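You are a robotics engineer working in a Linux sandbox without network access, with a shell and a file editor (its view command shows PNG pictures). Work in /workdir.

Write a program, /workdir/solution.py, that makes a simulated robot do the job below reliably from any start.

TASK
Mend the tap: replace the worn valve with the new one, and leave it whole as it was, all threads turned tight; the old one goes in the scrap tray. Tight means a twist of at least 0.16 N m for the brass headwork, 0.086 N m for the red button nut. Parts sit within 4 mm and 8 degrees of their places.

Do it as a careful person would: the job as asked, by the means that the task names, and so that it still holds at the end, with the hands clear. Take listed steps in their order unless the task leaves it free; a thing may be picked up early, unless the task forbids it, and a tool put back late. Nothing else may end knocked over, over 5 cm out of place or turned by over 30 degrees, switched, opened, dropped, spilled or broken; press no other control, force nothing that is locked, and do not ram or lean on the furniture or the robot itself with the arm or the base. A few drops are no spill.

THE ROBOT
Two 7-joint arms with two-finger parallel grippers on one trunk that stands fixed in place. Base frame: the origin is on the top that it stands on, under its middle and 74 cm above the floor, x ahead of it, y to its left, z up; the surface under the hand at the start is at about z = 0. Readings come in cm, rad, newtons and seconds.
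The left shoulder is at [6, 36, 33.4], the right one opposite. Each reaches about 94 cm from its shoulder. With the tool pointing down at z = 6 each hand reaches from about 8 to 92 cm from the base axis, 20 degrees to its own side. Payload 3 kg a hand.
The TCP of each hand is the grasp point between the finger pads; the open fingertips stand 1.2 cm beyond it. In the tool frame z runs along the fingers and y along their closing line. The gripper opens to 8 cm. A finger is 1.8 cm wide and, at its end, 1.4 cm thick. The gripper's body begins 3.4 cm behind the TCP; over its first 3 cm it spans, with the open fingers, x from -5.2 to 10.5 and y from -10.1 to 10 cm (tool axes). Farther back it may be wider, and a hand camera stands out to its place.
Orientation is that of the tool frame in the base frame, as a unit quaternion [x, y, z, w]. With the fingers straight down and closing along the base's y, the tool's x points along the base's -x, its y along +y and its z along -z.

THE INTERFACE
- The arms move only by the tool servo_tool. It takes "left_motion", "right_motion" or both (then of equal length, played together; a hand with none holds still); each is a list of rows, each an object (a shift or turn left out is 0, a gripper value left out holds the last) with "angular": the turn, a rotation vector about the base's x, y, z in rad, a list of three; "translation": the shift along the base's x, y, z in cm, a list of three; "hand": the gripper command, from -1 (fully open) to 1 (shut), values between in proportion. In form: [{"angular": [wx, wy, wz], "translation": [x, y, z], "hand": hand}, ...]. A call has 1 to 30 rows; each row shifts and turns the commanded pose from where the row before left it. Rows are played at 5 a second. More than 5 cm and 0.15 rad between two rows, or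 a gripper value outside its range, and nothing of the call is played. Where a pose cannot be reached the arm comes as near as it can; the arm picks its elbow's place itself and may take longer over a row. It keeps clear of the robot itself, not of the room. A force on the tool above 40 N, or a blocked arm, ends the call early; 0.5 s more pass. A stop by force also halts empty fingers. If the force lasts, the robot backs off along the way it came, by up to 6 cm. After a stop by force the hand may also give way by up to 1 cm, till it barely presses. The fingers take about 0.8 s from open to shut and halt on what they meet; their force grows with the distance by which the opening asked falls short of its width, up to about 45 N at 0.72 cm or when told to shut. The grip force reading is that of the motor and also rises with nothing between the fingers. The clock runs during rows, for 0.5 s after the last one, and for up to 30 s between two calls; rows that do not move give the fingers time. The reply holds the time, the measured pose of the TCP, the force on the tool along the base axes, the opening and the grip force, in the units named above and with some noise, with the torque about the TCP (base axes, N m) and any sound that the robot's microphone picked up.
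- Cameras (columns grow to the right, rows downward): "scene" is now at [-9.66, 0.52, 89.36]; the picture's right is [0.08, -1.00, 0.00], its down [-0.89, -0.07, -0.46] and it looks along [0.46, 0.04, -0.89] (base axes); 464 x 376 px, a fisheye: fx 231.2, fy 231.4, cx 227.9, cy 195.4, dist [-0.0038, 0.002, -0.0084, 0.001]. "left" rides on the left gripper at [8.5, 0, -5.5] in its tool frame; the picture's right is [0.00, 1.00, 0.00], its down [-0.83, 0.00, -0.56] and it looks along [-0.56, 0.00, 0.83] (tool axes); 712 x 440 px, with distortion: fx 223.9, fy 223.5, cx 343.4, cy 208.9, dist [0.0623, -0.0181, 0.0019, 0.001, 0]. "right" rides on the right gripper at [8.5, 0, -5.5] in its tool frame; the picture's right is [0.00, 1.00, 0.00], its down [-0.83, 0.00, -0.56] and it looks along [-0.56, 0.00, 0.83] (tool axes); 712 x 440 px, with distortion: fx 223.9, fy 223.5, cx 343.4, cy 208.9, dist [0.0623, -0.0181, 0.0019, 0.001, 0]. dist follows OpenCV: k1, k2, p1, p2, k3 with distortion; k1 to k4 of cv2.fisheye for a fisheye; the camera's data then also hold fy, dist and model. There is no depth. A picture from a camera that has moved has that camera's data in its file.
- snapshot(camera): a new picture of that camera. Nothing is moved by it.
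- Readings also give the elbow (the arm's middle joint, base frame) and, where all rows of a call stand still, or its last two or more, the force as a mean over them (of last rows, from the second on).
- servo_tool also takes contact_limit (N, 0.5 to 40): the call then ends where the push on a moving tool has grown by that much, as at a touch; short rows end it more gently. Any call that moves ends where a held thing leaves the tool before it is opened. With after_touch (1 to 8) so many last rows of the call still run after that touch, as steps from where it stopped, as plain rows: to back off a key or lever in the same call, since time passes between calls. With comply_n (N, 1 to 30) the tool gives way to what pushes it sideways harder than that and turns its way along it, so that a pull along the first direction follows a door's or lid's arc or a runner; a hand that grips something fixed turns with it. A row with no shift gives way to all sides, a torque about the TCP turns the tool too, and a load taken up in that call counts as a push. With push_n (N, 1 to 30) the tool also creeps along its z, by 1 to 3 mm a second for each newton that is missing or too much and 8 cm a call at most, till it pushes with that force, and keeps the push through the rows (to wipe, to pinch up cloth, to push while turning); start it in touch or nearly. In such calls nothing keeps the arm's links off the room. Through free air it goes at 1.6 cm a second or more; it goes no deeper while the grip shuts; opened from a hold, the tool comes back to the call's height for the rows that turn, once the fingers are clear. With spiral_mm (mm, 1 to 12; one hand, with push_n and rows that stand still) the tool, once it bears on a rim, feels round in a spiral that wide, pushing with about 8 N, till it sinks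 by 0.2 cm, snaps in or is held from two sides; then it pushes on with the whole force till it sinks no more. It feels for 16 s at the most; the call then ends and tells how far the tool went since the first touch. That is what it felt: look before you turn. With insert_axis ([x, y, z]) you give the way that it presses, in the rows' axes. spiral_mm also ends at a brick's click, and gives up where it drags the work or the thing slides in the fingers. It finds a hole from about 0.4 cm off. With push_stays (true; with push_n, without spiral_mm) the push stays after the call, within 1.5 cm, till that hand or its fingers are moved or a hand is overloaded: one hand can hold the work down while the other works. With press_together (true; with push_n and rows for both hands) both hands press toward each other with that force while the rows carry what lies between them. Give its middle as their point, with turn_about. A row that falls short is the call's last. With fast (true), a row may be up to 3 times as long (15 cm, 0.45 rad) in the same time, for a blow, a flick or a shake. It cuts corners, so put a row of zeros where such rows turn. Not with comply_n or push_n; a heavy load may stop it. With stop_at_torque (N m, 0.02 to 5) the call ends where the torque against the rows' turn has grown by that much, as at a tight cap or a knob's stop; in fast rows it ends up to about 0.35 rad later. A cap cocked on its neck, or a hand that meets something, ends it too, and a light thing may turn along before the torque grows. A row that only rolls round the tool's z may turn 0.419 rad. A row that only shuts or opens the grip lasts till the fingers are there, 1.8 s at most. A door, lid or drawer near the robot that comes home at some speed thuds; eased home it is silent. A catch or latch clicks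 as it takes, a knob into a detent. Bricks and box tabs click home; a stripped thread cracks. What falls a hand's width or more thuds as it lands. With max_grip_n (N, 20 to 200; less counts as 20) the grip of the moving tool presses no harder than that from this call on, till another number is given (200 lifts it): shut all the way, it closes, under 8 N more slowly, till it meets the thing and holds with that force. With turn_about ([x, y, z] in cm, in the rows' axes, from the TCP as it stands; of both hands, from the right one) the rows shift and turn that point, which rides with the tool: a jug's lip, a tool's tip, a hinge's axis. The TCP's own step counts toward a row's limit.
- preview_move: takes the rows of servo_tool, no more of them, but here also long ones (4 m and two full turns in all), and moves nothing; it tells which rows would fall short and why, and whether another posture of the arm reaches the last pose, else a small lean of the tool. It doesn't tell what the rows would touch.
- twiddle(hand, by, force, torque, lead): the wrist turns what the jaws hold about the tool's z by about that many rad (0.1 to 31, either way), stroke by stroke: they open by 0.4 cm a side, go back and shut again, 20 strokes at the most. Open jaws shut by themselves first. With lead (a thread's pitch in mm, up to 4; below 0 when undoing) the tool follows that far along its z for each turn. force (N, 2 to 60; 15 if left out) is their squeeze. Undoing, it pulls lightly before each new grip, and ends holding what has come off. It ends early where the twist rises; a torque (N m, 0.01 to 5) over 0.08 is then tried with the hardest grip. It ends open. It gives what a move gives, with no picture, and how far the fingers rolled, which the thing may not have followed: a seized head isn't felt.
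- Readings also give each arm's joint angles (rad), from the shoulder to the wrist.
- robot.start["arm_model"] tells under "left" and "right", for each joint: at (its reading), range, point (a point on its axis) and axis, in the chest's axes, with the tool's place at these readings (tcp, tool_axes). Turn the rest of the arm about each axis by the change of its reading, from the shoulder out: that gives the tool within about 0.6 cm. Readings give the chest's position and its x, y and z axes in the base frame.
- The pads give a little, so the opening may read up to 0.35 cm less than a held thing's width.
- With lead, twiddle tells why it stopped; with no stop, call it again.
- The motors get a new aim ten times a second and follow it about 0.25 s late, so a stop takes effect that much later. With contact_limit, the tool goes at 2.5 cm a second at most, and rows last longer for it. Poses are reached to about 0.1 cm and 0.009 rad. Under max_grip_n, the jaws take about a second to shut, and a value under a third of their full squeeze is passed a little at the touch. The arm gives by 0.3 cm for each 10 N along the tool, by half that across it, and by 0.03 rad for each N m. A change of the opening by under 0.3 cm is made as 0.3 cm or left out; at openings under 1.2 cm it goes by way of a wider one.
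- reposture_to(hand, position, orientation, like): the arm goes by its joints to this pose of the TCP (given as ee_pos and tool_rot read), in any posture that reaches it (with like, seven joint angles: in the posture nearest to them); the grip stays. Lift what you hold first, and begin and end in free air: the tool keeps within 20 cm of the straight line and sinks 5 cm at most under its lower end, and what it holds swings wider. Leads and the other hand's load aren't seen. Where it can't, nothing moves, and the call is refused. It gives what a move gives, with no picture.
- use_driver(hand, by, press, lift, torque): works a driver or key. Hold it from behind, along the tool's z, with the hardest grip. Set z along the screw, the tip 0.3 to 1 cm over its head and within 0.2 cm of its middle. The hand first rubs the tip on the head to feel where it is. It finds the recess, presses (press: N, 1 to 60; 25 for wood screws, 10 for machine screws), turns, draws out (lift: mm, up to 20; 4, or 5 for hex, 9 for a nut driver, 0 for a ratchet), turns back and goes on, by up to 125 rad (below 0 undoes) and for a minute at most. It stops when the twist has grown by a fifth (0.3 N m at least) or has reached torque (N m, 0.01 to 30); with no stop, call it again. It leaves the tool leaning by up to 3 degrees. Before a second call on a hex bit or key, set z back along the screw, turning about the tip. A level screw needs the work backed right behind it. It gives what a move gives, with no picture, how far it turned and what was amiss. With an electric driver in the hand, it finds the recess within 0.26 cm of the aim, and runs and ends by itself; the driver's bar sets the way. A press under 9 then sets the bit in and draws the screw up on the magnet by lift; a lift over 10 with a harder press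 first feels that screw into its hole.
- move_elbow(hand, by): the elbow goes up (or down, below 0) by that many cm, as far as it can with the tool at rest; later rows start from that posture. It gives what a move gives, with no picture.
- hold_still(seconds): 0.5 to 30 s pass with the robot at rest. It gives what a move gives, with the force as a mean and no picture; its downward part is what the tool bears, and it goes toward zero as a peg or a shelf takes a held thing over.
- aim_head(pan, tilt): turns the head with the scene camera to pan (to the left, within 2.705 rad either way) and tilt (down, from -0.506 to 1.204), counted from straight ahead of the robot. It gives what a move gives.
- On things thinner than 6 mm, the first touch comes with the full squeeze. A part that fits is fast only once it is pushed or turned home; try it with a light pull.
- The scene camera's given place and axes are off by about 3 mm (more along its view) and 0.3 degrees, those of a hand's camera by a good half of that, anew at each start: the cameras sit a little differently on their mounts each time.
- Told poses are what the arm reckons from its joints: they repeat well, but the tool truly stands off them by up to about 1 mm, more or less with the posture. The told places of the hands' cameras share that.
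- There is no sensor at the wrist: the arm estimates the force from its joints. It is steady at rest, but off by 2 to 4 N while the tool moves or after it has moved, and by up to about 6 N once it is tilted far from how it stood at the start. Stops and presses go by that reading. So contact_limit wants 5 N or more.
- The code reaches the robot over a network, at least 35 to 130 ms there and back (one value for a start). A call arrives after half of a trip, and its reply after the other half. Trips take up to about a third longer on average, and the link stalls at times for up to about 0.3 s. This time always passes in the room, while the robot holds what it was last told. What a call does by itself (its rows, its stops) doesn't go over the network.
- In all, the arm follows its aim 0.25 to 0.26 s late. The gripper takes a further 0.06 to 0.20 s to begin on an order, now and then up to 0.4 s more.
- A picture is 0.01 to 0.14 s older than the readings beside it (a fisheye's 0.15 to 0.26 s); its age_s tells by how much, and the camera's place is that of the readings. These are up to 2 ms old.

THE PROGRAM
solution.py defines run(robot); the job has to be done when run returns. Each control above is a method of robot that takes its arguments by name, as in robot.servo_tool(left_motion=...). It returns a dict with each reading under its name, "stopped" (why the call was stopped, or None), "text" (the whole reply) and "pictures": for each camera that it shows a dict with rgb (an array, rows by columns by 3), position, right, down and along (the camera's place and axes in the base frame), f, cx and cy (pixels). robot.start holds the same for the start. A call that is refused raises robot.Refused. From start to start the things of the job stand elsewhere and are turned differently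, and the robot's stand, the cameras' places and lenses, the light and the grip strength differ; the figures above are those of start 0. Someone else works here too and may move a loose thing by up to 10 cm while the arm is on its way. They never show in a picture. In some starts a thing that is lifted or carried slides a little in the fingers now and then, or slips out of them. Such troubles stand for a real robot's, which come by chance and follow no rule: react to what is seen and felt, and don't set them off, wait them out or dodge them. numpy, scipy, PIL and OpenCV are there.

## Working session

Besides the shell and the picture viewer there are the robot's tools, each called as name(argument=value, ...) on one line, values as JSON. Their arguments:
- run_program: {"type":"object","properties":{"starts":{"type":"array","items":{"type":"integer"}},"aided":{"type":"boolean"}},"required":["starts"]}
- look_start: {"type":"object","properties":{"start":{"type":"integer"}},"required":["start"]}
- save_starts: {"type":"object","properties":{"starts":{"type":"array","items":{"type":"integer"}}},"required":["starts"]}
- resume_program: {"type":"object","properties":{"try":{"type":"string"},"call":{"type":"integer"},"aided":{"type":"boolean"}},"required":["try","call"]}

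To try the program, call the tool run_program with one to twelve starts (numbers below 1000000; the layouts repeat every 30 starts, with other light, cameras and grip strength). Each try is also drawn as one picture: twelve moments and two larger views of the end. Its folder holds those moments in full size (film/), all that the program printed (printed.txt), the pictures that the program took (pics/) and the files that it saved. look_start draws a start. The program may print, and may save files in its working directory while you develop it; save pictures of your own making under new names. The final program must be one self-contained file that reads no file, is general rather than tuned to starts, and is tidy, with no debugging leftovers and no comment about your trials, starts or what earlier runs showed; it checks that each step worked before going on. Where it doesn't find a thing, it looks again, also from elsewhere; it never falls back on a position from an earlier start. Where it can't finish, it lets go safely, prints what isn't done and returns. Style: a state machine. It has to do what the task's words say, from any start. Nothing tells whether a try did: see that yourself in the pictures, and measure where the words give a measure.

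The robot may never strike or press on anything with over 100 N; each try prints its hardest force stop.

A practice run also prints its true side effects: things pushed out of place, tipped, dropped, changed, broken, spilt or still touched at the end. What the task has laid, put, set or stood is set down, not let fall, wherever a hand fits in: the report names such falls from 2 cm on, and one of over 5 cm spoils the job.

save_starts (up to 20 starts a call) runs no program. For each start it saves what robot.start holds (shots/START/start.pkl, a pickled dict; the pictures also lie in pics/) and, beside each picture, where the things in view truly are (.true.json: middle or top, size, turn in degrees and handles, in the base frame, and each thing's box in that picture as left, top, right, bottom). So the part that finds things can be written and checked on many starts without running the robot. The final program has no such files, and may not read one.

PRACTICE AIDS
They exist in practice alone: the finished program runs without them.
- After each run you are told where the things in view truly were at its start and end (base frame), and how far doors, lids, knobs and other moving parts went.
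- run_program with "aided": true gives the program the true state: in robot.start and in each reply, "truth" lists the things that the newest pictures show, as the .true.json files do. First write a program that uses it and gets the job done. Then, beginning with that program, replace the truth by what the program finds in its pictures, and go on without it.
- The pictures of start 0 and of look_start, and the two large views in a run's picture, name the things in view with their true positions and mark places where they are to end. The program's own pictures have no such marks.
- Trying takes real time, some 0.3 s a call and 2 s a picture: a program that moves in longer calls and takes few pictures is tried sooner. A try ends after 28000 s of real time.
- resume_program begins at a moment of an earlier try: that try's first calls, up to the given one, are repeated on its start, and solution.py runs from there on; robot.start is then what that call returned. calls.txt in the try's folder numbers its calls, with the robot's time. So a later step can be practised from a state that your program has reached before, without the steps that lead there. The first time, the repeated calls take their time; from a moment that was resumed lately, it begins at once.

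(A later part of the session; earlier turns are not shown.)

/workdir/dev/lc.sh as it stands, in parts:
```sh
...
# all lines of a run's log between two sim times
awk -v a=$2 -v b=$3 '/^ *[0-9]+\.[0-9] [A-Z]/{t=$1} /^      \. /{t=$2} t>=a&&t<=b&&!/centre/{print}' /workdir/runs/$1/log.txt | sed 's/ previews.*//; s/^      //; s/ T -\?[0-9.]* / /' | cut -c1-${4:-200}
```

run_program(starts=[120,121,122,123,124,125,126,127,128,129])

```text
start 120: the program ran to its end; ended at 804 s after 521 calls; force stops 0; side effects: none; picture: runs/042_start120/film.png
truly, at the start (base frame, cm): pillar tap middle [21.2, 8.4, 4.8], turned -124.0 degrees; bell cover middle [22.5, 7.6, 11.0], turned -124.0 degrees; cross handle middle [22.5, 7.6, 14.4], turned -124.0 degrees; scrap top [29.6, -24.2, 0.4], turned -96.0 degrees; tap leaflet middle [49.3, 43.3, 13.3], turned -84.0 degrees; orange t-shirt middle [59.3, 3.9, 3.6], its own corners (two of the hem, then the upper outer ends) [[51.4, 3.5, 0.5], [58.6, 4.3, 0.5], [64.2, -5.9, 0.5], [53.8, 11.6, 0.5]], the middle of its top edge [67.7, 1.6, 0.9], 21% lying open; white washing tub middle [59.0, 3.0, 4.5], turned -90.0 degrees
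truly, at the end (base frame, cm): pillar tap middle [21.2, 8.4, 4.8], turned -124.0 degrees; bell cover middle [22.6, 7.6, 11.0], turned -120.0 degrees; cross handle middle [22.5, 7.6, 14.4], turned 161.0 degrees; worn valve middle [31.4, -23.7, 2.1], turned -158.0 degrees; scrap top [29.6, -24.2, 0.4], turned -96.0 degrees; scrap tray middle [29.6, -24.2, 1.3], turned -96.0 degrees; tap leaflet middle [49.3, 43.3, 13.3], turned -84.0 degrees; orange t-shirt middle [59.3, 3.9, 3.6], its own corners (two of the hem, then the upper outer ends) [[51.4, 3.5, 0.5], [58.6, 4.3, 0.5], [64.2, -5.9, 0.5], [53.8, 11.6, 0.5]], the middle of its top edge [67.7, 1.6, 0.9], 21% lying open; white washing tub middle [59.0, 3.0, 4.5], turned -90.0 degrees
The tap is mended and the worn valve is in the scrap tray.

start 121: the program ran to its end; ended at 931 s after 672 calls; force stops 0; side effects: none; picture: runs/042_start121/film.png
truly, at the start (base frame, cm): pillar tap middle [20.0, 13.1, 4.8], turned -103.0 degrees; bell cover middle [21.5, 12.8, 11.0], turned -103.0 degrees; cross handle middle [21.5, 12.8, 14.4], turned -103.0 degrees; scrap top [24.5, -15.2, 0.4], turned -86.0 degrees; tap leaflet middle [42.0, 52.0, 13.3], turned -90.0 degrees; orange t-shirt middle [54.3, 13.9, 3.6], its own corners (two of the hem, then the upper outer ends) [[46.4, 13.5, 0.5], [53.6, 14.3, 0.5], [59.2, 4.1, 0.5], [48.8, 21.6, 0.5]], the middle of its top edge [62.7, 11.6, 0.9], 21% lying open; white washing tub middle [54.0, 13.0, 4.5], turned -90.0 degrees
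truly, at the end (base frame, cm): pillar tap middle [20.0, 13.1, 4.8], turned -103.0 degrees; bell cover middle [21.5, 12.8, 11.0], turned -103.0 degrees; cross handle middle [21.5, 12.8, 14.4], turned 171.0 degrees; worn valve middle [20.4, -11.8, 2.1], turned -103.0 degrees; scrap top [24.5, -15.2, 0.4], turned -86.0 degrees; tap leaflet middle [42.0, 52.0, 13.3], turned -90.0 degrees; scrap tray middle [24.5, -15.2, 1.3], turned -86.0 degrees
new valve: looking for it
worn valve: looking for it
The tap is mended and the worn valve is in the scrap tray.

start 122: the program ran to its end; ended at 1005 s after 743 calls; force stops 1, the hardest at 40 N; side effects: none; picture: runs/042_start122/film.png
truly, at the start (base frame, cm): pillar tap middle [23.0, 9.9, 4.8], turned -115.0 degrees; new valve middle [27.0, 42.0, 2.6], turned -90.0 degrees; bell cover middle [24.3, 9.3, 11.0], turned -115.0 degrees; cross handle middle [24.3, 9.3, 14.4], turned -115.0 degrees; scrap top [31.6, -13.3, 0.4], turned -73.0 degrees; tap leaflet middle [49.2, 55.8, 13.3], turned -92.0 degrees; spares board middle [27.0, 42.0, 0.5], turned -90.0 degrees; orange t-shirt middle [59.3, 18.9, 3.6], its own corners (two of the hem, then the upper outer ends) [[51.4, 18.5, 0.5], [58.6, 19.3, 0.5], [64.2, 9.1, 0.5], [53.8, 26.6, 0.5]], the middle of its top edge [67.7, 16.6, 0.9], 21% lying open; white washing tub middle [59.0, 18.0, 4.5], turned -90.0 degrees
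truly, at the end (base frame, cm): pillar tap middle [23.0, 9.9, 4.8], turned -115.0 degrees; new valve middle [24.4, 9.3, 9.8], turned -88.0 degrees; bell cover middle [24.3, 9.3, 11.0], turned -99.0 degrees; black spindle collar middle [24.4, 9.3, 13.1], turned -146.0 degrees; cross handle middle [24.3, 9.3, 14.4], turned -24.0 degrees; red button nut middle [24.3, 9.3, 15.6], turned 72.0 degrees; worn valve middle [33.0, -12.6, 2.1], turned -115.0 degrees; scrap top [31.6, -13.3, 0.4], turned -73.0 degrees; scrap tray middle [31.6, -13.3, 1.3], turned -73.0 degrees; tap leaflet middle [49.2, 55.8, 13.3], turned -92.0 degrees
bell cover: stopped in row 5 (right hand): the held thing left the tool; the commanded pose is now the measured one
cross handle: looking for it
The tap is mended and the worn valve is in the scrap tray.

start 123: the program ran to its end; ended at 796 s after 518 calls; force stops 0; side effects: none; picture: runs/042_start123/film.png
truly, at the start (base frame, cm): pillar tap middle [25.1, 14.5, 4.8], turned -17.0 degrees; new valve middle [27.7, 30.8, 1.7], turned 120.0 degrees; bell cover middle [25.5, 15.9, 11.0], turned -17.0 degrees; cross handle middle [25.5, 15.9, 14.4], turned -17.0 degrees; scrap top [34.6, -17.1, 0.4], turned -98.0 degrees; tap leaflet middle [53.5, 50.9, 13.3], turned -90.0 degrees; spares board middle [32.0, 37.0, 0.5], turned -90.0 degrees; scrap tray middle [34.6, -17.1, 1.3], turned -98.0 degrees
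truly, at the end (base frame, cm): pillar tap middle [25.1, 14.5, 4.8], turned -17.0 degrees; new valve middle [25.6, 16.0, 9.8], turned 120.0 degrees; bell cover middle [25.5, 16.0, 11.0], turned -50.0 degrees; black spindle collar middle [25.6, 15.9, 13.1], turned -21.0 degrees; cross handle middle [25.6, 15.9, 14.4], turned -18.0 degrees; red button nut middle [25.5, 15.9, 15.6], turned 60.0 degrees; worn valve middle [36.4, -16.5, 2.1], turned -17.0 degrees; scrap top [34.6, -17.1, 0.4], turned -98.0 degrees; scrap tray middle [34.6, -17.1, 1.3], turned -98.0 degrees; tap leaflet middle [53.5, 50.9, 13.3], turned -90.0 degrees
The tap is mended and the worn valve is in the scrap tray.

start 124: the program ran to its end; ended at 854 s after 574 calls; force stops 0; side effects: none; picture: runs/042_start124/film.png
truly, at the start (base frame, cm): pillar tap middle [29.4, 15.2, 4.8], turned -113.0 degrees; new valve middle [22.7, 35.0, 2.6], turned -89.0 degrees; bell cover middle [30.8, 14.6, 11.0], turned -113.0 degrees; black spindle collar middle [30.8, 14.6, 13.1], turned -113.0 degrees; cross handle middle [30.8, 14.6, 14.4], turned -113.0 degrees; red button nut middle [30.8, 14.6, 15.6], turned -113.0 degrees; scrap top [23.7, -16.5, 0.4], turned -78.0 degrees; orange t-shirt middle [54.3, 13.9, 3.6], its own corners (two of the hem, then the upper outer ends) [[46.4, 13.5, 0.5], [53.6, 14.3, 0.5], [59.2, 4.1, 0.5], [48.8, 21.6, 0.5]], the middle of its top edge [62.7, 11.6, 0.9], 21% lying open; white washing tub middle [54.0, 13.0, 4.5], turned -90.0 degrees; tap leaflet middle [43.1, 52.2, 13.3], turned -87.0 degrees
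truly, at the end (base frame, cm): pillar tap middle [29.4, 15.2, 4.8], turned -113.0 degrees; new valve middle [30.8, 14.7, 9.8], turned -89.0 degrees; bell cover middle [30.8, 14.7, 11.0], turned -114.0 degrees; black spindle collar middle [30.8, 14.7, 13.1], turned -143.0 degrees; cross handle middle [30.7, 14.7, 14.4], turned -112.0 degrees; red button nut middle [30.8, 14.6, 15.6], turned -23.0 degrees; worn valve middle [24.9, -15.5, 2.1], turned -113.0 degrees; scrap top [23.7, -16.5, 0.4], turned -78.0 degrees; tap leaflet middle [43.1, 52.2, 13.3], turned -87.0 degrees; scrap tray middle [23.7, -16.5, 1.3], turned -78.0 degrees
The tap is mended and the worn valve is in the scrap tray.

start 125: the program ran to its end; ended at 900 s after 656 calls; force stops 0; side effects: none; picture: runs/042_start125/film.png
truly, at the start (base frame, cm): pillar tap middle [22.3, 16.0, 4.8], turned -70.0 degrees; bell cover middle [23.7, 16.6, 11.0], turned -70.0 degrees; cross handle middle [23.7, 16.6, 14.4], turned -70.0 degrees; scrap top [26.4, -18.3, 0.4], turned -87.0 degrees; tap leaflet middle [43.4, 51.0, 13.3], turned -89.0 degrees; orange t-shirt middle [54.3, 13.9, 3.6], its own corners (two of the hem, then the upper outer ends) [[46.4, 13.5, 0.5], [53.6, 14.3, 0.5], [59.2, 4.1, 0.5], [48.8, 21.6, 0.5]], the middle of its top edge [62.7, 11.6, 0.9], 21% lying open; white washing tub middle [54.0, 13.0, 4.5], turned -90.0 degrees
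truly, at the end (base frame, cm): pillar tap middle [22.3, 16.0, 4.8], turned -70.0 degrees; bell cover middle [23.7, 16.6, 11.0], turned -77.0 degrees; black spindle collar middle [23.7, 16.6, 13.1], turned -70.0 degrees; cross handle middle [23.7, 16.6, 14.4], turned -76.0 degrees; worn valve middle [28.6, -16.6, 2.1], turned 140.0 degrees; scrap top [26.4, -18.3, 0.4], turned -87.0 degrees; scrap tray middle [26.4, -18.3, 1.3], turned -87.0 degrees; tap leaflet middle [43.4, 51.0, 13.3], turned -89.0 degrees
The tap is mended and the worn valve is in the scrap tray.

start 126: the program ran to its end; ended at 833 s after 576 calls; force stops 0; side effects: none; picture: runs/042_start126/film.png
truly, at the start (base frame, cm): pillar tap middle [17.2, 16.4, 4.8], turned -108.0 degrees; bell cover middle [18.7, 15.9, 11.0], turned -108.0 degrees; cross handle middle [18.7, 15.9, 14.4], turned -108.0 degrees; scrap top [27.0, -19.7, 0.4], turned -60.0 degrees; tap leaflet middle [43.8, 48.4, 13.3], turned -86.0 degrees; orange t-shirt middle [54.3, 8.9, 3.6], its own corners (two of the hem, then the upper outer ends) [[46.4, 8.5, 0.5], [53.6, 9.3, 0.5], [59.2, -0.9, 0.5], [48.8, 16.6, 0.5]], the middle of its top edge [62.7, 6.6, 0.9], 21% lying open; white washing tub middle [54.0, 8.0, 4.5], turned -90.0 degrees
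truly, at the end (base frame, cm): pillar tap middle [17.2, 16.4, 4.8], turned -108.0 degrees; bell cover middle [18.6, 16.0, 11.0], turned -111.0 degrees; cross handle middle [18.7, 15.9, 14.4], turned 160.0 degrees; worn valve middle [28.4, -18.9, 2.1], turned -108.0 degrees; scrap top [27.0, -19.7, 0.4], turned -60.0 degrees; scrap tray middle [27.0, -19.7, 1.3], turned -60.0 degrees; tap leaflet middle [43.8, 48.4, 13.3], turned -86.0 degrees
The tap is mended and the worn valve is in the scrap tray.

start 127: the program ran to its end; ended at 877 s after 592 calls; force stops 0; side effects: none; picture: runs/042_start127/film.png
truly, at the start (base frame, cm): pillar tap middle [21.9, 17.0, 4.8], turned -138.0 degrees; new valve middle [22.4, 36.5, 2.6], turned -86.0 degrees; bell cover middle [22.9, 15.9, 11.0], turned -138.0 degrees; black spindle collar middle [22.9, 15.9, 13.1], turned -138.0 degrees; cross handle middle [22.9, 15.9, 14.4], turned -138.0 degrees; red button nut middle [22.9, 15.9, 15.6], turned -138.0 degrees; scrap top [24.3, -15.3, 0.4], turned -73.0 degrees; orange t-shirt middle [54.3, 13.9, 3.6], its own corners (two of the hem, then the upper outer ends) [[46.4, 13.5, 0.5], [53.6, 14.3, 0.5], [59.2, 4.1, 0.5], [48.8, 21.6, 0.5]], the middle of its top edge [62.7, 11.6, 0.9], 21% lying open; white washing tub middle [54.0, 13.0, 4.5], turned -90.0 degrees; tap leaflet middle [42.1, 54.1, 13.3], turned -90.0 degrees; spares board middle [22.4, 36.5, 0.5], turned -86.0 degrees
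truly, at the end (base frame, cm): pillar tap middle [21.9, 17.0, 4.8], turned -138.0 degrees; new valve middle [22.9, 16.0, 9.8], turned -116.0 degrees; bell cover middle [22.9, 16.0, 11.0], turned -139.0 degrees; black spindle collar middle [22.9, 15.9, 13.1], turned -137.0 degrees; cross handle middle [22.9, 15.9, 14.4], turned -136.0 degrees; red button nut middle [22.9, 15.9, 15.6], turned -164.0 degrees; worn valve middle [26.2, -13.1, 2.1], turned 102.0 degrees; scrap top [24.3, -15.3, 0.4], turned -73.0 degrees; tap leaflet middle [42.1, 54.1, 13.3], turned -90.0 degrees; scrap tray middle [24.3, -15.3, 1.3], turned -73.0 degrees
The tap is mended and the worn valve is in the scrap tray.

start 128: the program ran to its end; ended at 821 s after 577 calls; force stops 0; side effects: none; picture: runs/042_start128/film.png
truly, at the start (base frame, cm): pillar tap middle [26.3, 15.8, 4.8], turned -54.0 degrees; bell cover middle [27.5, 16.7, 11.0], turned -54.0 degrees; cross handle middle [27.5, 16.7, 14.4], turned -54.0 degrees; scrap top [28.1, -14.1, 0.4], turned -78.0 degrees; tap leaflet middle [49.3, 58.7, 13.3], turned -89.0 degrees; spares board middle [27.0, 42.0, 0.5], turned -90.0 degrees; orange t-shirt middle [59.3, 18.9, 3.6], its own corners (two of the hem, then the upper outer ends) [[51.4, 18.5, 0.5], [58.6, 19.3, 0.5], [64.2, 9.1, 0.5], [53.8, 26.6, 0.5]], the middle of its top edge [67.7, 16.6, 0.9], 21% lying open; white washing tub middle [59.0, 18.0, 4.5], turned -90.0 degrees
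truly, at the end (base frame, cm): pillar tap middle [26.8, 16.0, 4.8], turned -55.0 degrees; new valve middle [27.0, 42.0, 2.6], turned -90.0 degrees; bell cover middle [43.5, -21.4, 1.5], turned -57.0 degrees; black spindle collar middle [53.5, -11.4, 0.6], turned -84.0 degrees; cross handle middle [43.5, -10.4, 0.7], turned -54.0 degrees; brass headwork middle [28.0, 16.9, 12.8], turned -28.0 degrees; red button nut middle [32.5, 0.6, 0.6], turned 28.0 degrees; worn valve middle [27.9, 16.8, 9.8], turned -55.0 degrees; scrap top [28.1, -14.1, 0.4], turned -78.0 degrees; scrap tray middle [28.1, -14.1, 1.3], turned -78.0 degrees; tap leaflet middle [49.3, 58.7, 13.3], turned -89.0 degrees
brass headwork: the hand cannot get there
brass headwork: the hand cannot get there
brass headwork: it is not between the fingers
brass headwork: it is not between the fingers
brass headwork: it is not between the fingers
brass headwork: it is not between the fingers
brass headwork: it is not between the fingers
brass headwork: it is not between the fingers
brass headwork: it is not between the fingers
brass headwork: it is not between the fingers
brass headwork: it is not between the fingers
brass headwork: it is not between the fingers
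brass headwork: it is not between the fingers
brass headwork: it is not between the fingers
brass headwork: it is not between the fingers
brass headwork: it is not between the fingers
brass headwork: it is not between the fingers
brass headwork: it is not between the fingers
brass headwork: it is not between the fingers
brass headwork: it is not between the fingers
brass headwork: it is not between the fingers
brass headwork: it is not between the fingers
brass headwork: it is not between the fingers
brass headwork: it is not between the fingers
brass headwork: it is not between the fingers
brass headwork: it is not between the fingers
brass headwork: it is not between the fingers
Not done: the worn valve is not in the scrap tray, the new valve is not fitted, the brass headwork is not fitted, the bell cover is not fitted, the spindle collar is not fitted, the cross handle is not fitted, the red button nut is not fitted

start 129: the program ran to its end; ended at 905 s after 644 calls; force stops 0; side effects: none; picture: runs/042_start129/film.png
truly, at the start (base frame, cm): pillar tap middle [20.2, 15.2, 4.8], turned -172.0 degrees; bell cover middle [20.4, 13.7, 11.0], turned -172.0 degrees; cross handle middle [20.4, 13.7, 14.4], turned -172.0 degrees; scrap top [27.5, -17.7, 0.4], turned -79.0 degrees; tap leaflet middle [44.2, 51.3, 13.3], turned -92.0 degrees; orange t-shirt middle [54.3, 13.9, 3.6], its own corners (two of the hem, then the upper outer ends) [[46.4, 13.5, 0.5], [53.6, 14.3, 0.5], [59.2, 4.1, 0.5], [48.8, 21.6, 0.5]], the middle of its top edge [62.7, 11.6, 0.9], 21% lying open; white washing tub middle [54.0, 13.0, 4.5], turned -90.0 degrees; spares board middle [22.0, 37.0, 0.5], turned -90.0 degrees
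truly, at the end (base frame, cm): pillar tap middle [20.2, 15.2, 4.8], turned -172.0 degrees; bell cover middle [20.4, 13.7, 11.0], turned -172.0 degrees; cross handle middle [20.4, 13.7, 14.4], turned 102.0 degrees; worn valve middle [28.9, -17.0, 2.1], turned -172.0 degrees; scrap top [27.5, -17.7, 0.4], turned -79.0 degrees; scrap tray middle [27.5, -17.7, 1.3], turned -79.0 degrees; tap leaflet middle [44.2, 51.3, 13.3], turned -92.0 degrees
The tap is mended and the worn valve is in the scrap tray.
```

```bash
cd /workdir; ls runs/042_start128 | head; sed -n 1,3p runs/042_start128/calls.txt; grep -n "snapshot\|repost\|elbow" runs/042_start128/calls.txt | head -30
```

```text
calls.txt
film
film.png
pics
printed.txt
solution.py
1 1.4 s servo_tool
2 2.5 s servo_tool
3 3.3 s servo_tool
5:5 5.7 s snapshot
7:7 7.9 s snapshot
9:9 11.1 s snapshot
11:11 21.2 s snapshot
14:14 23.9 s snapshot
17:17 26.3 s snapshot
19:19 27.4 s snapshot
20:20 36.0 s move_elbow
22:22 41.3 s reposture_to
74:74 137.8 s move_elbow
76:76 141.7 s reposture_to
79:79 144.3 s snapshot
176:176 298.6 s move_elbow
178:178 302.7 s reposture_to
195:195 328.5 s reposture_to
211:211 348.6 s reposture_to
227:227 368.7 s reposture_to
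243:243 389.2 s reposture_to
259:259 410.6 s reposture_to
275:275 431.0 s reposture_to
291:291 451.3 s reposture_to
307:307 472.9 s reposture_to
323:323 493.2 s reposture_to
339:339 513.1 s reposture_to
355:355 533.1 s reposture_to
371:371 554.7 s reposture_to
387:387 574.9 s reposture_to
403:403 595.1 s reposture_to
419:419 616.8 s reposture_to
435:435 637.3 s reposture_to
```

View /workdir/runs/042_start128/film.png

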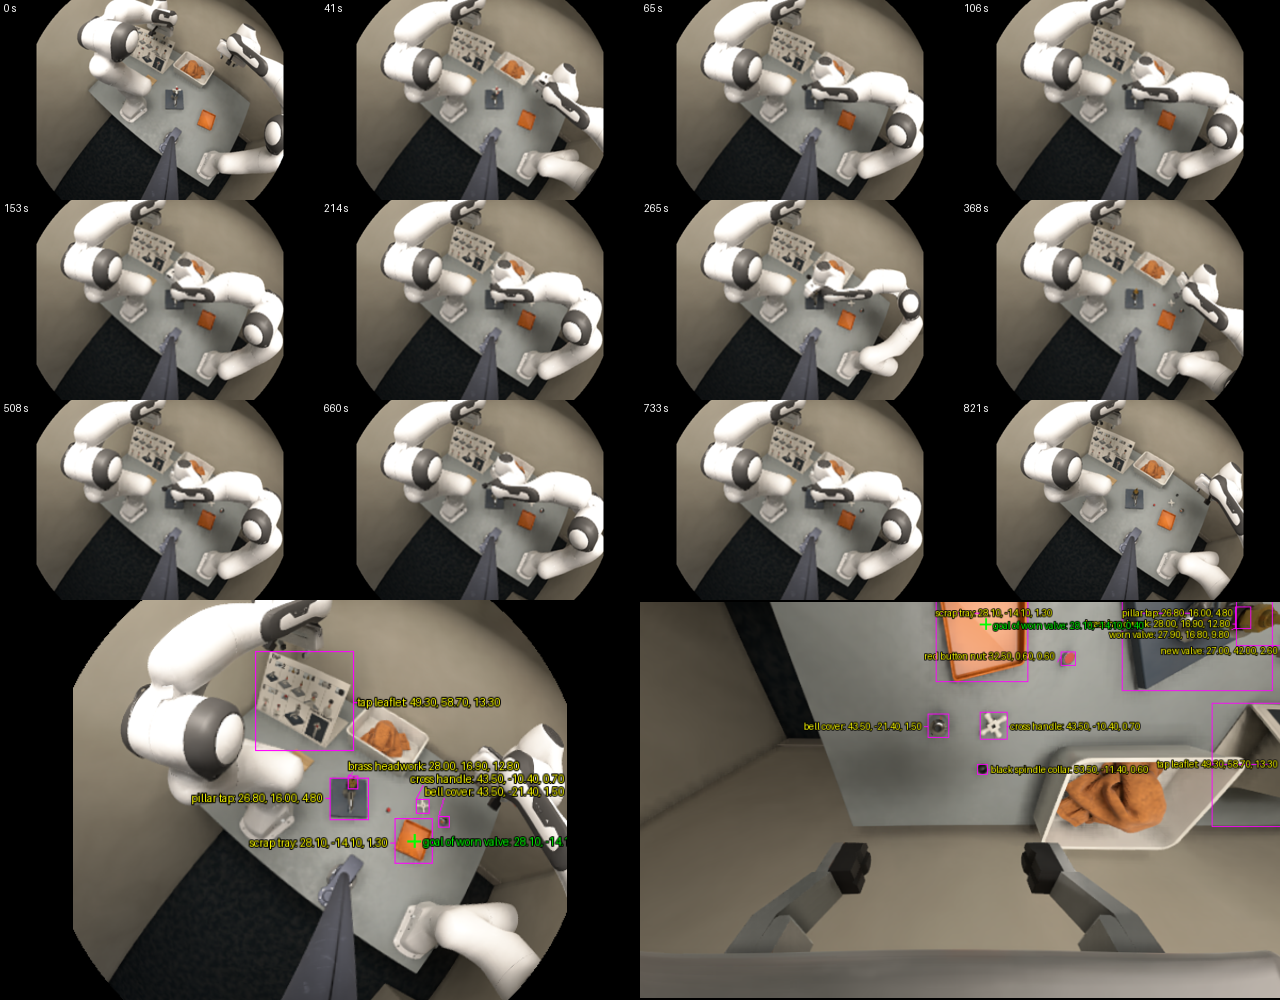

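```bash
cd /workdir; dev/mk2.sh z_dev.py
```

```text
1608 /workdir/solution.py
```

run_program(starts=[128,120], aided=true)

```text
start 128: the program ran to its end; ended at 855 s after 590 calls; force stops 0; side effects: none; picture: runs/043_start128/film.png
truly, at the start (base frame, cm): pillar tap middle [26.3, 15.8, 4.8], turned -54.0 degrees; bell cover middle [27.5, 16.7, 11.0], turned -54.0 degrees; cross handle middle [27.5, 16.7, 14.4], turned -54.0 degrees; scrap top [28.1, -14.1, 0.4], turned -78.0 degrees; tap leaflet middle [49.3, 58.7, 13.3], turned -89.0 degrees; spares board middle [27.0, 42.0, 0.5], turned -90.0 degrees; orange t-shirt middle [59.3, 18.9, 3.6], its own corners (two of the hem, then the upper outer ends) [[51.4, 18.5, 0.5], [58.6, 19.3, 0.5], [64.2, 9.1, 0.5], [53.8, 26.6, 0.5]], the middle of its top edge [67.7, 16.6, 0.9], 21% lying open; white washing tub middle [59.0, 18.0, 4.5], turned -90.0 degrees
truly, at the end (base frame, cm): pillar tap middle [26.3, 15.8, 4.8], turned -54.0 degrees; bell cover middle [27.6, 16.7, 11.0], turned -59.0 degrees; black spindle collar middle [27.5, 16.7, 13.1], turned -85.0 degrees; cross handle middle [27.5, 16.7, 14.4], turned -50.0 degrees; red button nut middle [27.5, 16.7, 15.6], turned 95.0 degrees; worn valve middle [29.6, -13.3, 2.1], turned -54.0 degrees; scrap top [28.1, -14.1, 0.4], turned -78.0 degrees; scrap tray middle [28.1, -14.1, 1.3], turned -78.0 degrees; tap leaflet middle [49.3, 58.7, 13.3], turned -89.0 degrees
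new valve: the hand cannot get there
The tap is mended and the worn valve is in the scrap tray.

start 120: the program ran to its end; ended at 841 s after 547 calls; force stops 0; side effects: none; picture: runs/043_start120/film.png
truly, at the start (base frame, cm): pillar tap middle [21.2, 8.4, 4.8], turned -124.0 degrees; bell cover middle [22.5, 7.6, 11.0], turned -124.0 degrees; cross handle middle [22.5, 7.6, 14.4], turned -124.0 degrees; scrap top [29.6, -24.2, 0.4], turned -96.0 degrees; tap leaflet middle [49.3, 43.3, 13.3], turned -84.0 degrees; orange t-shirt middle [59.3, 3.9, 3.6], its own corners (two of the hem, then the upper outer ends) [[51.4, 3.5, 0.5], [58.6, 4.3, 0.5], [64.2, -5.9, 0.5], [53.8, 11.6, 0.5]], the middle of its top edge [67.7, 1.6, 0.9], 21% lying open; white washing tub middle [59.0, 3.0, 4.5], turned -90.0 degrees
truly, at the end (base frame, cm): pillar tap middle [21.2, 8.4, 4.8], turned -124.0 degrees; bell cover middle [22.5, 7.6, 11.0], turned -116.0 degrees; black spindle collar middle [22.5, 7.6, 13.1], turned -113.0 degrees; cross handle middle [22.4, 7.6, 14.4], turned 159.0 degrees; worn valve middle [31.4, -23.6, 2.1], turned -154.0 degrees; scrap top [29.6, -24.2, 0.4], turned -96.0 degrees; scrap tray middle [29.6, -24.2, 1.3], turned -96.0 degrees; tap leaflet middle [49.3, 43.3, 13.3], turned -84.0 degrees; orange t-shirt middle [59.3, 3.9, 3.6], its own corners (two of the hem, then the upper outer ends) [[51.4, 3.5, 0.5], [58.6, 4.3, 0.5], [64.2, -5.9, 0.5], [53.8, 11.6, 0.5]], the middle of its top edge [67.7, 1.6, 0.9], 21% lying open; white washing tub middle [59.0, 3.0, 4.5], turned -90.0 degrees
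bell cover: stopped in row 3 (right hand): the held thing left the tool; the commanded pose is now the measured one
bell cover: stopped in row 2 (right hand): the held thing left the tool; the commanded pose is now the measured one
The tap is mended and the worn valve is in the scrap tray.
```

```bash
cd /workdir; sed -n '/UNSCREW brass/,/SET_DOWN brass/p' runs/043_start128/log.txt | sed 's/^      //; s/ T -\?[0-9.]* / /' | grep -v centre | cut -c1-150 | head -40; sed -n 160,180p runs/042_start128/calls.txt | tr '\n' ';'
```

```text
 245.6 UNSCREW brass headwork previews 6 cpu 16
.  246.3 servo 1   [27.53, 16.67, 12.69] F [-1.5, -1.0, 0.1] w 3.46 q [0.9, 0.4, 0.3, 2.2, -0.2, 0.6, 1.9] 
.  247.7 servo 1 [0.44999999999999996]  [27.53, 16.67, 12.68] F [-1.5, -1.1, 0.1] w 2.17 q [0.9, 0.4, 0.3, 2.2, -0.2, 0.6, 1.9] 
.  249.3 servo 5  {'contact_limit': 6} [27.52, 16.67, 12.38] F [-1.0, -1.2, 0.2] w 2.17 q [0.9, 0.4, 0.3, 2.1, -0.2, 0.6, 1.9] stopped in row 5 (right
.  250.2 servo 1 [1.0] {'max_grip_n': 200} [27.52, 16.67, 12.38] F [-1.1, -1.5, 0.1] w 1.77 q [0.9, 0.4, 0.3, 2.1, -0.2, 0.6, 1.9] 
.  252.0 servo 6   [27.54, 16.68, 12.44] F [-1.7, -2.1, 2.3] w 1.69 q [0.8, 0.4, 0.4, 2.1, -0.3, 0.6, 1.3] 
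.  254.8 servo 11   [27.55, 16.67, 12.59] F [-0.5, -0.8, 0.0] w 1.69 q [0.1, 0.8, 1.1, 2.1, -0.9, 0.9, -2.7] 
.  255.9 servo 1 [0.125]  [27.55, 16.68, 12.59] F [-0.7, -0.5, 0.1] w 3.48 q [0.1, 0.8, 1.1, 2.1, -0.9, 0.9, -2.7] 
.  259.1 servo 13   [27.58, 16.68, 12.57] F [-0.4, -0.7, 0.3] w 3.48 q [0.9, 0.4, 0.3, 2.1, -0.2, 0.6, 1.9] 
.  259.9 servo 1   [27.58, 16.67, 12.74] F [-0.1, -1.9, 0.1] w 3.48 q [0.9, 0.4, 0.3, 2.1, -0.2, 0.6, 1.9] 
.  260.8 servo 1 [0.44999999999999996]  [27.58, 16.67, 12.74] F [-0.3, -2.0, 0.1] w 2.18 q [0.9, 0.4, 0.3, 2.1, -0.2, 0.6, 1.9] 
.  262.3 servo 5  {'contact_limit': 6} [27.56, 16.66, 12.5] F [-1.5, -1.2, 0.9] w 2.18 q [0.9, 0.4, 0.3, 2.1, -0.2, 0.6, 1.9] stopped in row 5 (right 
.  263.4 servo 1 [1.0] {'max_grip_n': 200} [27.56, 16.66, 12.51] F [-1.2, -1.4, 0.7] w 1.76 q [0.9, 0.4, 0.3, 2.1, -0.2, 0.6, 1.9] 
.  266.6 servo 13   [27.52, 16.63, 12.65] F [-0.7, -0.9, 0.2] w 1.76 q [0.1, 0.8, 1.1, 2.1, -0.9, 0.9, -2.7] 
.  267.8 servo 1 [0.125]  [27.52, 16.63, 12.65] F [-1.5, -1.1, 0.3] w 3.55 q [0.1, 0.8, 1.1, 2.1, -0.9, 0.9, -2.7] 
.  270.9 servo 13   [27.51, 16.67, 12.71] F [-0.3, -1.6, -0.8] w 3.55 q [0.9, 0.4, 0.3, 2.1, -0.2, 0.6, 1.9] 
.  271.7 servo 1   [27.54, 16.63, 12.92] F [-0.9, -1.7, -1.0] w 3.55 q [0.9, 0.4, 0.3, 2.2, -0.2, 0.6, 1.9] 
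.  272.6 servo 1 [0.44999999999999996]  [27.53, 16.63, 12.91] F [-0.7, -1.6, -1.6] w 2.15 q [0.9, 0.4, 0.3, 2.2, -0.2, 0.6, 1.9] 
.  274.1 servo 5  {'contact_limit': 6} [27.56, 16.64, 12.65] F [-1.4, -1.5, 0.8] w 2.15 q [0.9, 0.4, 0.3, 2.2, -0.2, 0.6, 1.9] stopped in row 4 (right
.  275.0 servo 1 [1.0] {'max_grip_n': 200} [27.56, 16.66, 12.66] F [-1.2, -0.4, 0.2] w 1.76 q [0.9, 0.4, 0.3, 2.2, -0.2, 0.6, 1.9] 
.  278.2 servo 13   [27.52, 16.63, 12.81] F [-0.7, -2.2, -1.4] w 1.74 q [0.1, 0.7, 1.1, 2.1, -0.9, 0.9, -2.7] 
.  279.1 servo 1 [0.125]  [27.53, 16.63, 12.81] F [-0.3, -2.6, -1.0] w 3.54 q [0.1, 0.7, 1.1, 2.1, -0.9, 0.9, -2.7] 
.  282.3 servo 13   [27.5, 16.64, 12.79] F [-0.5, -1.4, -0.4] w 3.54 q [1.0, 0.4, 0.2, 2.1, -0.1, 0.6, 1.9] 
.  283.1 servo 1   [27.5, 16.65, 13.01] F [-1.1, -1.3, -0.2] w 3.54 q [1.0, 0.4, 0.2, 2.1, -0.1, 0.6, 1.8] 
.  284.0 servo 1 [0.44999999999999996]  [27.5, 16.64, 13.0] F [-1.4, -1.3, -0.2] w 2.24 q [1.0, 0.4, 0.2, 2.1, -0.1, 0.6, 1.8] 
.  285.5 servo 5  {'contact_limit': 6} [27.57, 16.69, 12.8] F [-1.0, -0.9, 0.9] w 2.24 q [1.0, 0.4, 0.2, 2.1, -0.1, 0.6, 1.8] stopped in row 5 (right 
.  286.5 servo 1 [1.0] {'max_grip_n': 200} [27.55, 16.67, 12.8] F [-1.4, -1.0, 1.6] w 1.72 q [1.0, 0.4, 0.2, 2.1, -0.1, 0.6, 1.8] 
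.  289.7 servo 13   [27.52, 16.66, 12.93] F [0.6, -0.5, -0.4] w 1.7 q [0.2, 0.7, 1.1, 2.1, -0.9, 0.9, -2.7] 
.  290.4 servo 1   [27.52, 16.66, 12.93] F [-0.1, -0.5, 0.2] w 1.7 q [0.2, 0.7, 1.1, 2.1, -0.9, 0.9, -2.7] 
.  292.6 servo 8  {'contact_limit': 8} [27.54, 16.59, 13.64] F [-1.3, -0.4, -2.0] w 1.7 q [0.1, 0.7, 1.1, 2.1, -0.8, 0.9, -2.7] 
.  293.7 servo 3   [27.48, 16.63, 15.15] F [0.0, -1.4, -1.5] w 1.7 q [0.1, 0.7, 1.1, 2.1, -0.8, 0.9, -2.7] 
 293.7 SET_DOWN brass headwork previews 6 cpu 16
160 275.6 s servo_tool;161 276.7 s servo_tool;162 279.9 s servo_tool;163 280.6 s servo_tool;164 281.6 s servo_tool;165 283.0 s servo_tool;166 284.1 s servo_tool;167 287.4 s servo_tool;168 288.2 s servo_tool;169 290.7 s servo_tool;170 291.9 s servo_tool;171 292.6 s servo_tool;172 294.6 s servo_tool;173 295.6 s servo_tool;174 296.4 s servo_tool;175 297.1 s servo_tool;176 298.6 s move_elbow;177 301.0 s servo_tool;178 302.7 s reposture_to;179 309.3 s servo_tool;180 310.2 s servo_tool;
```

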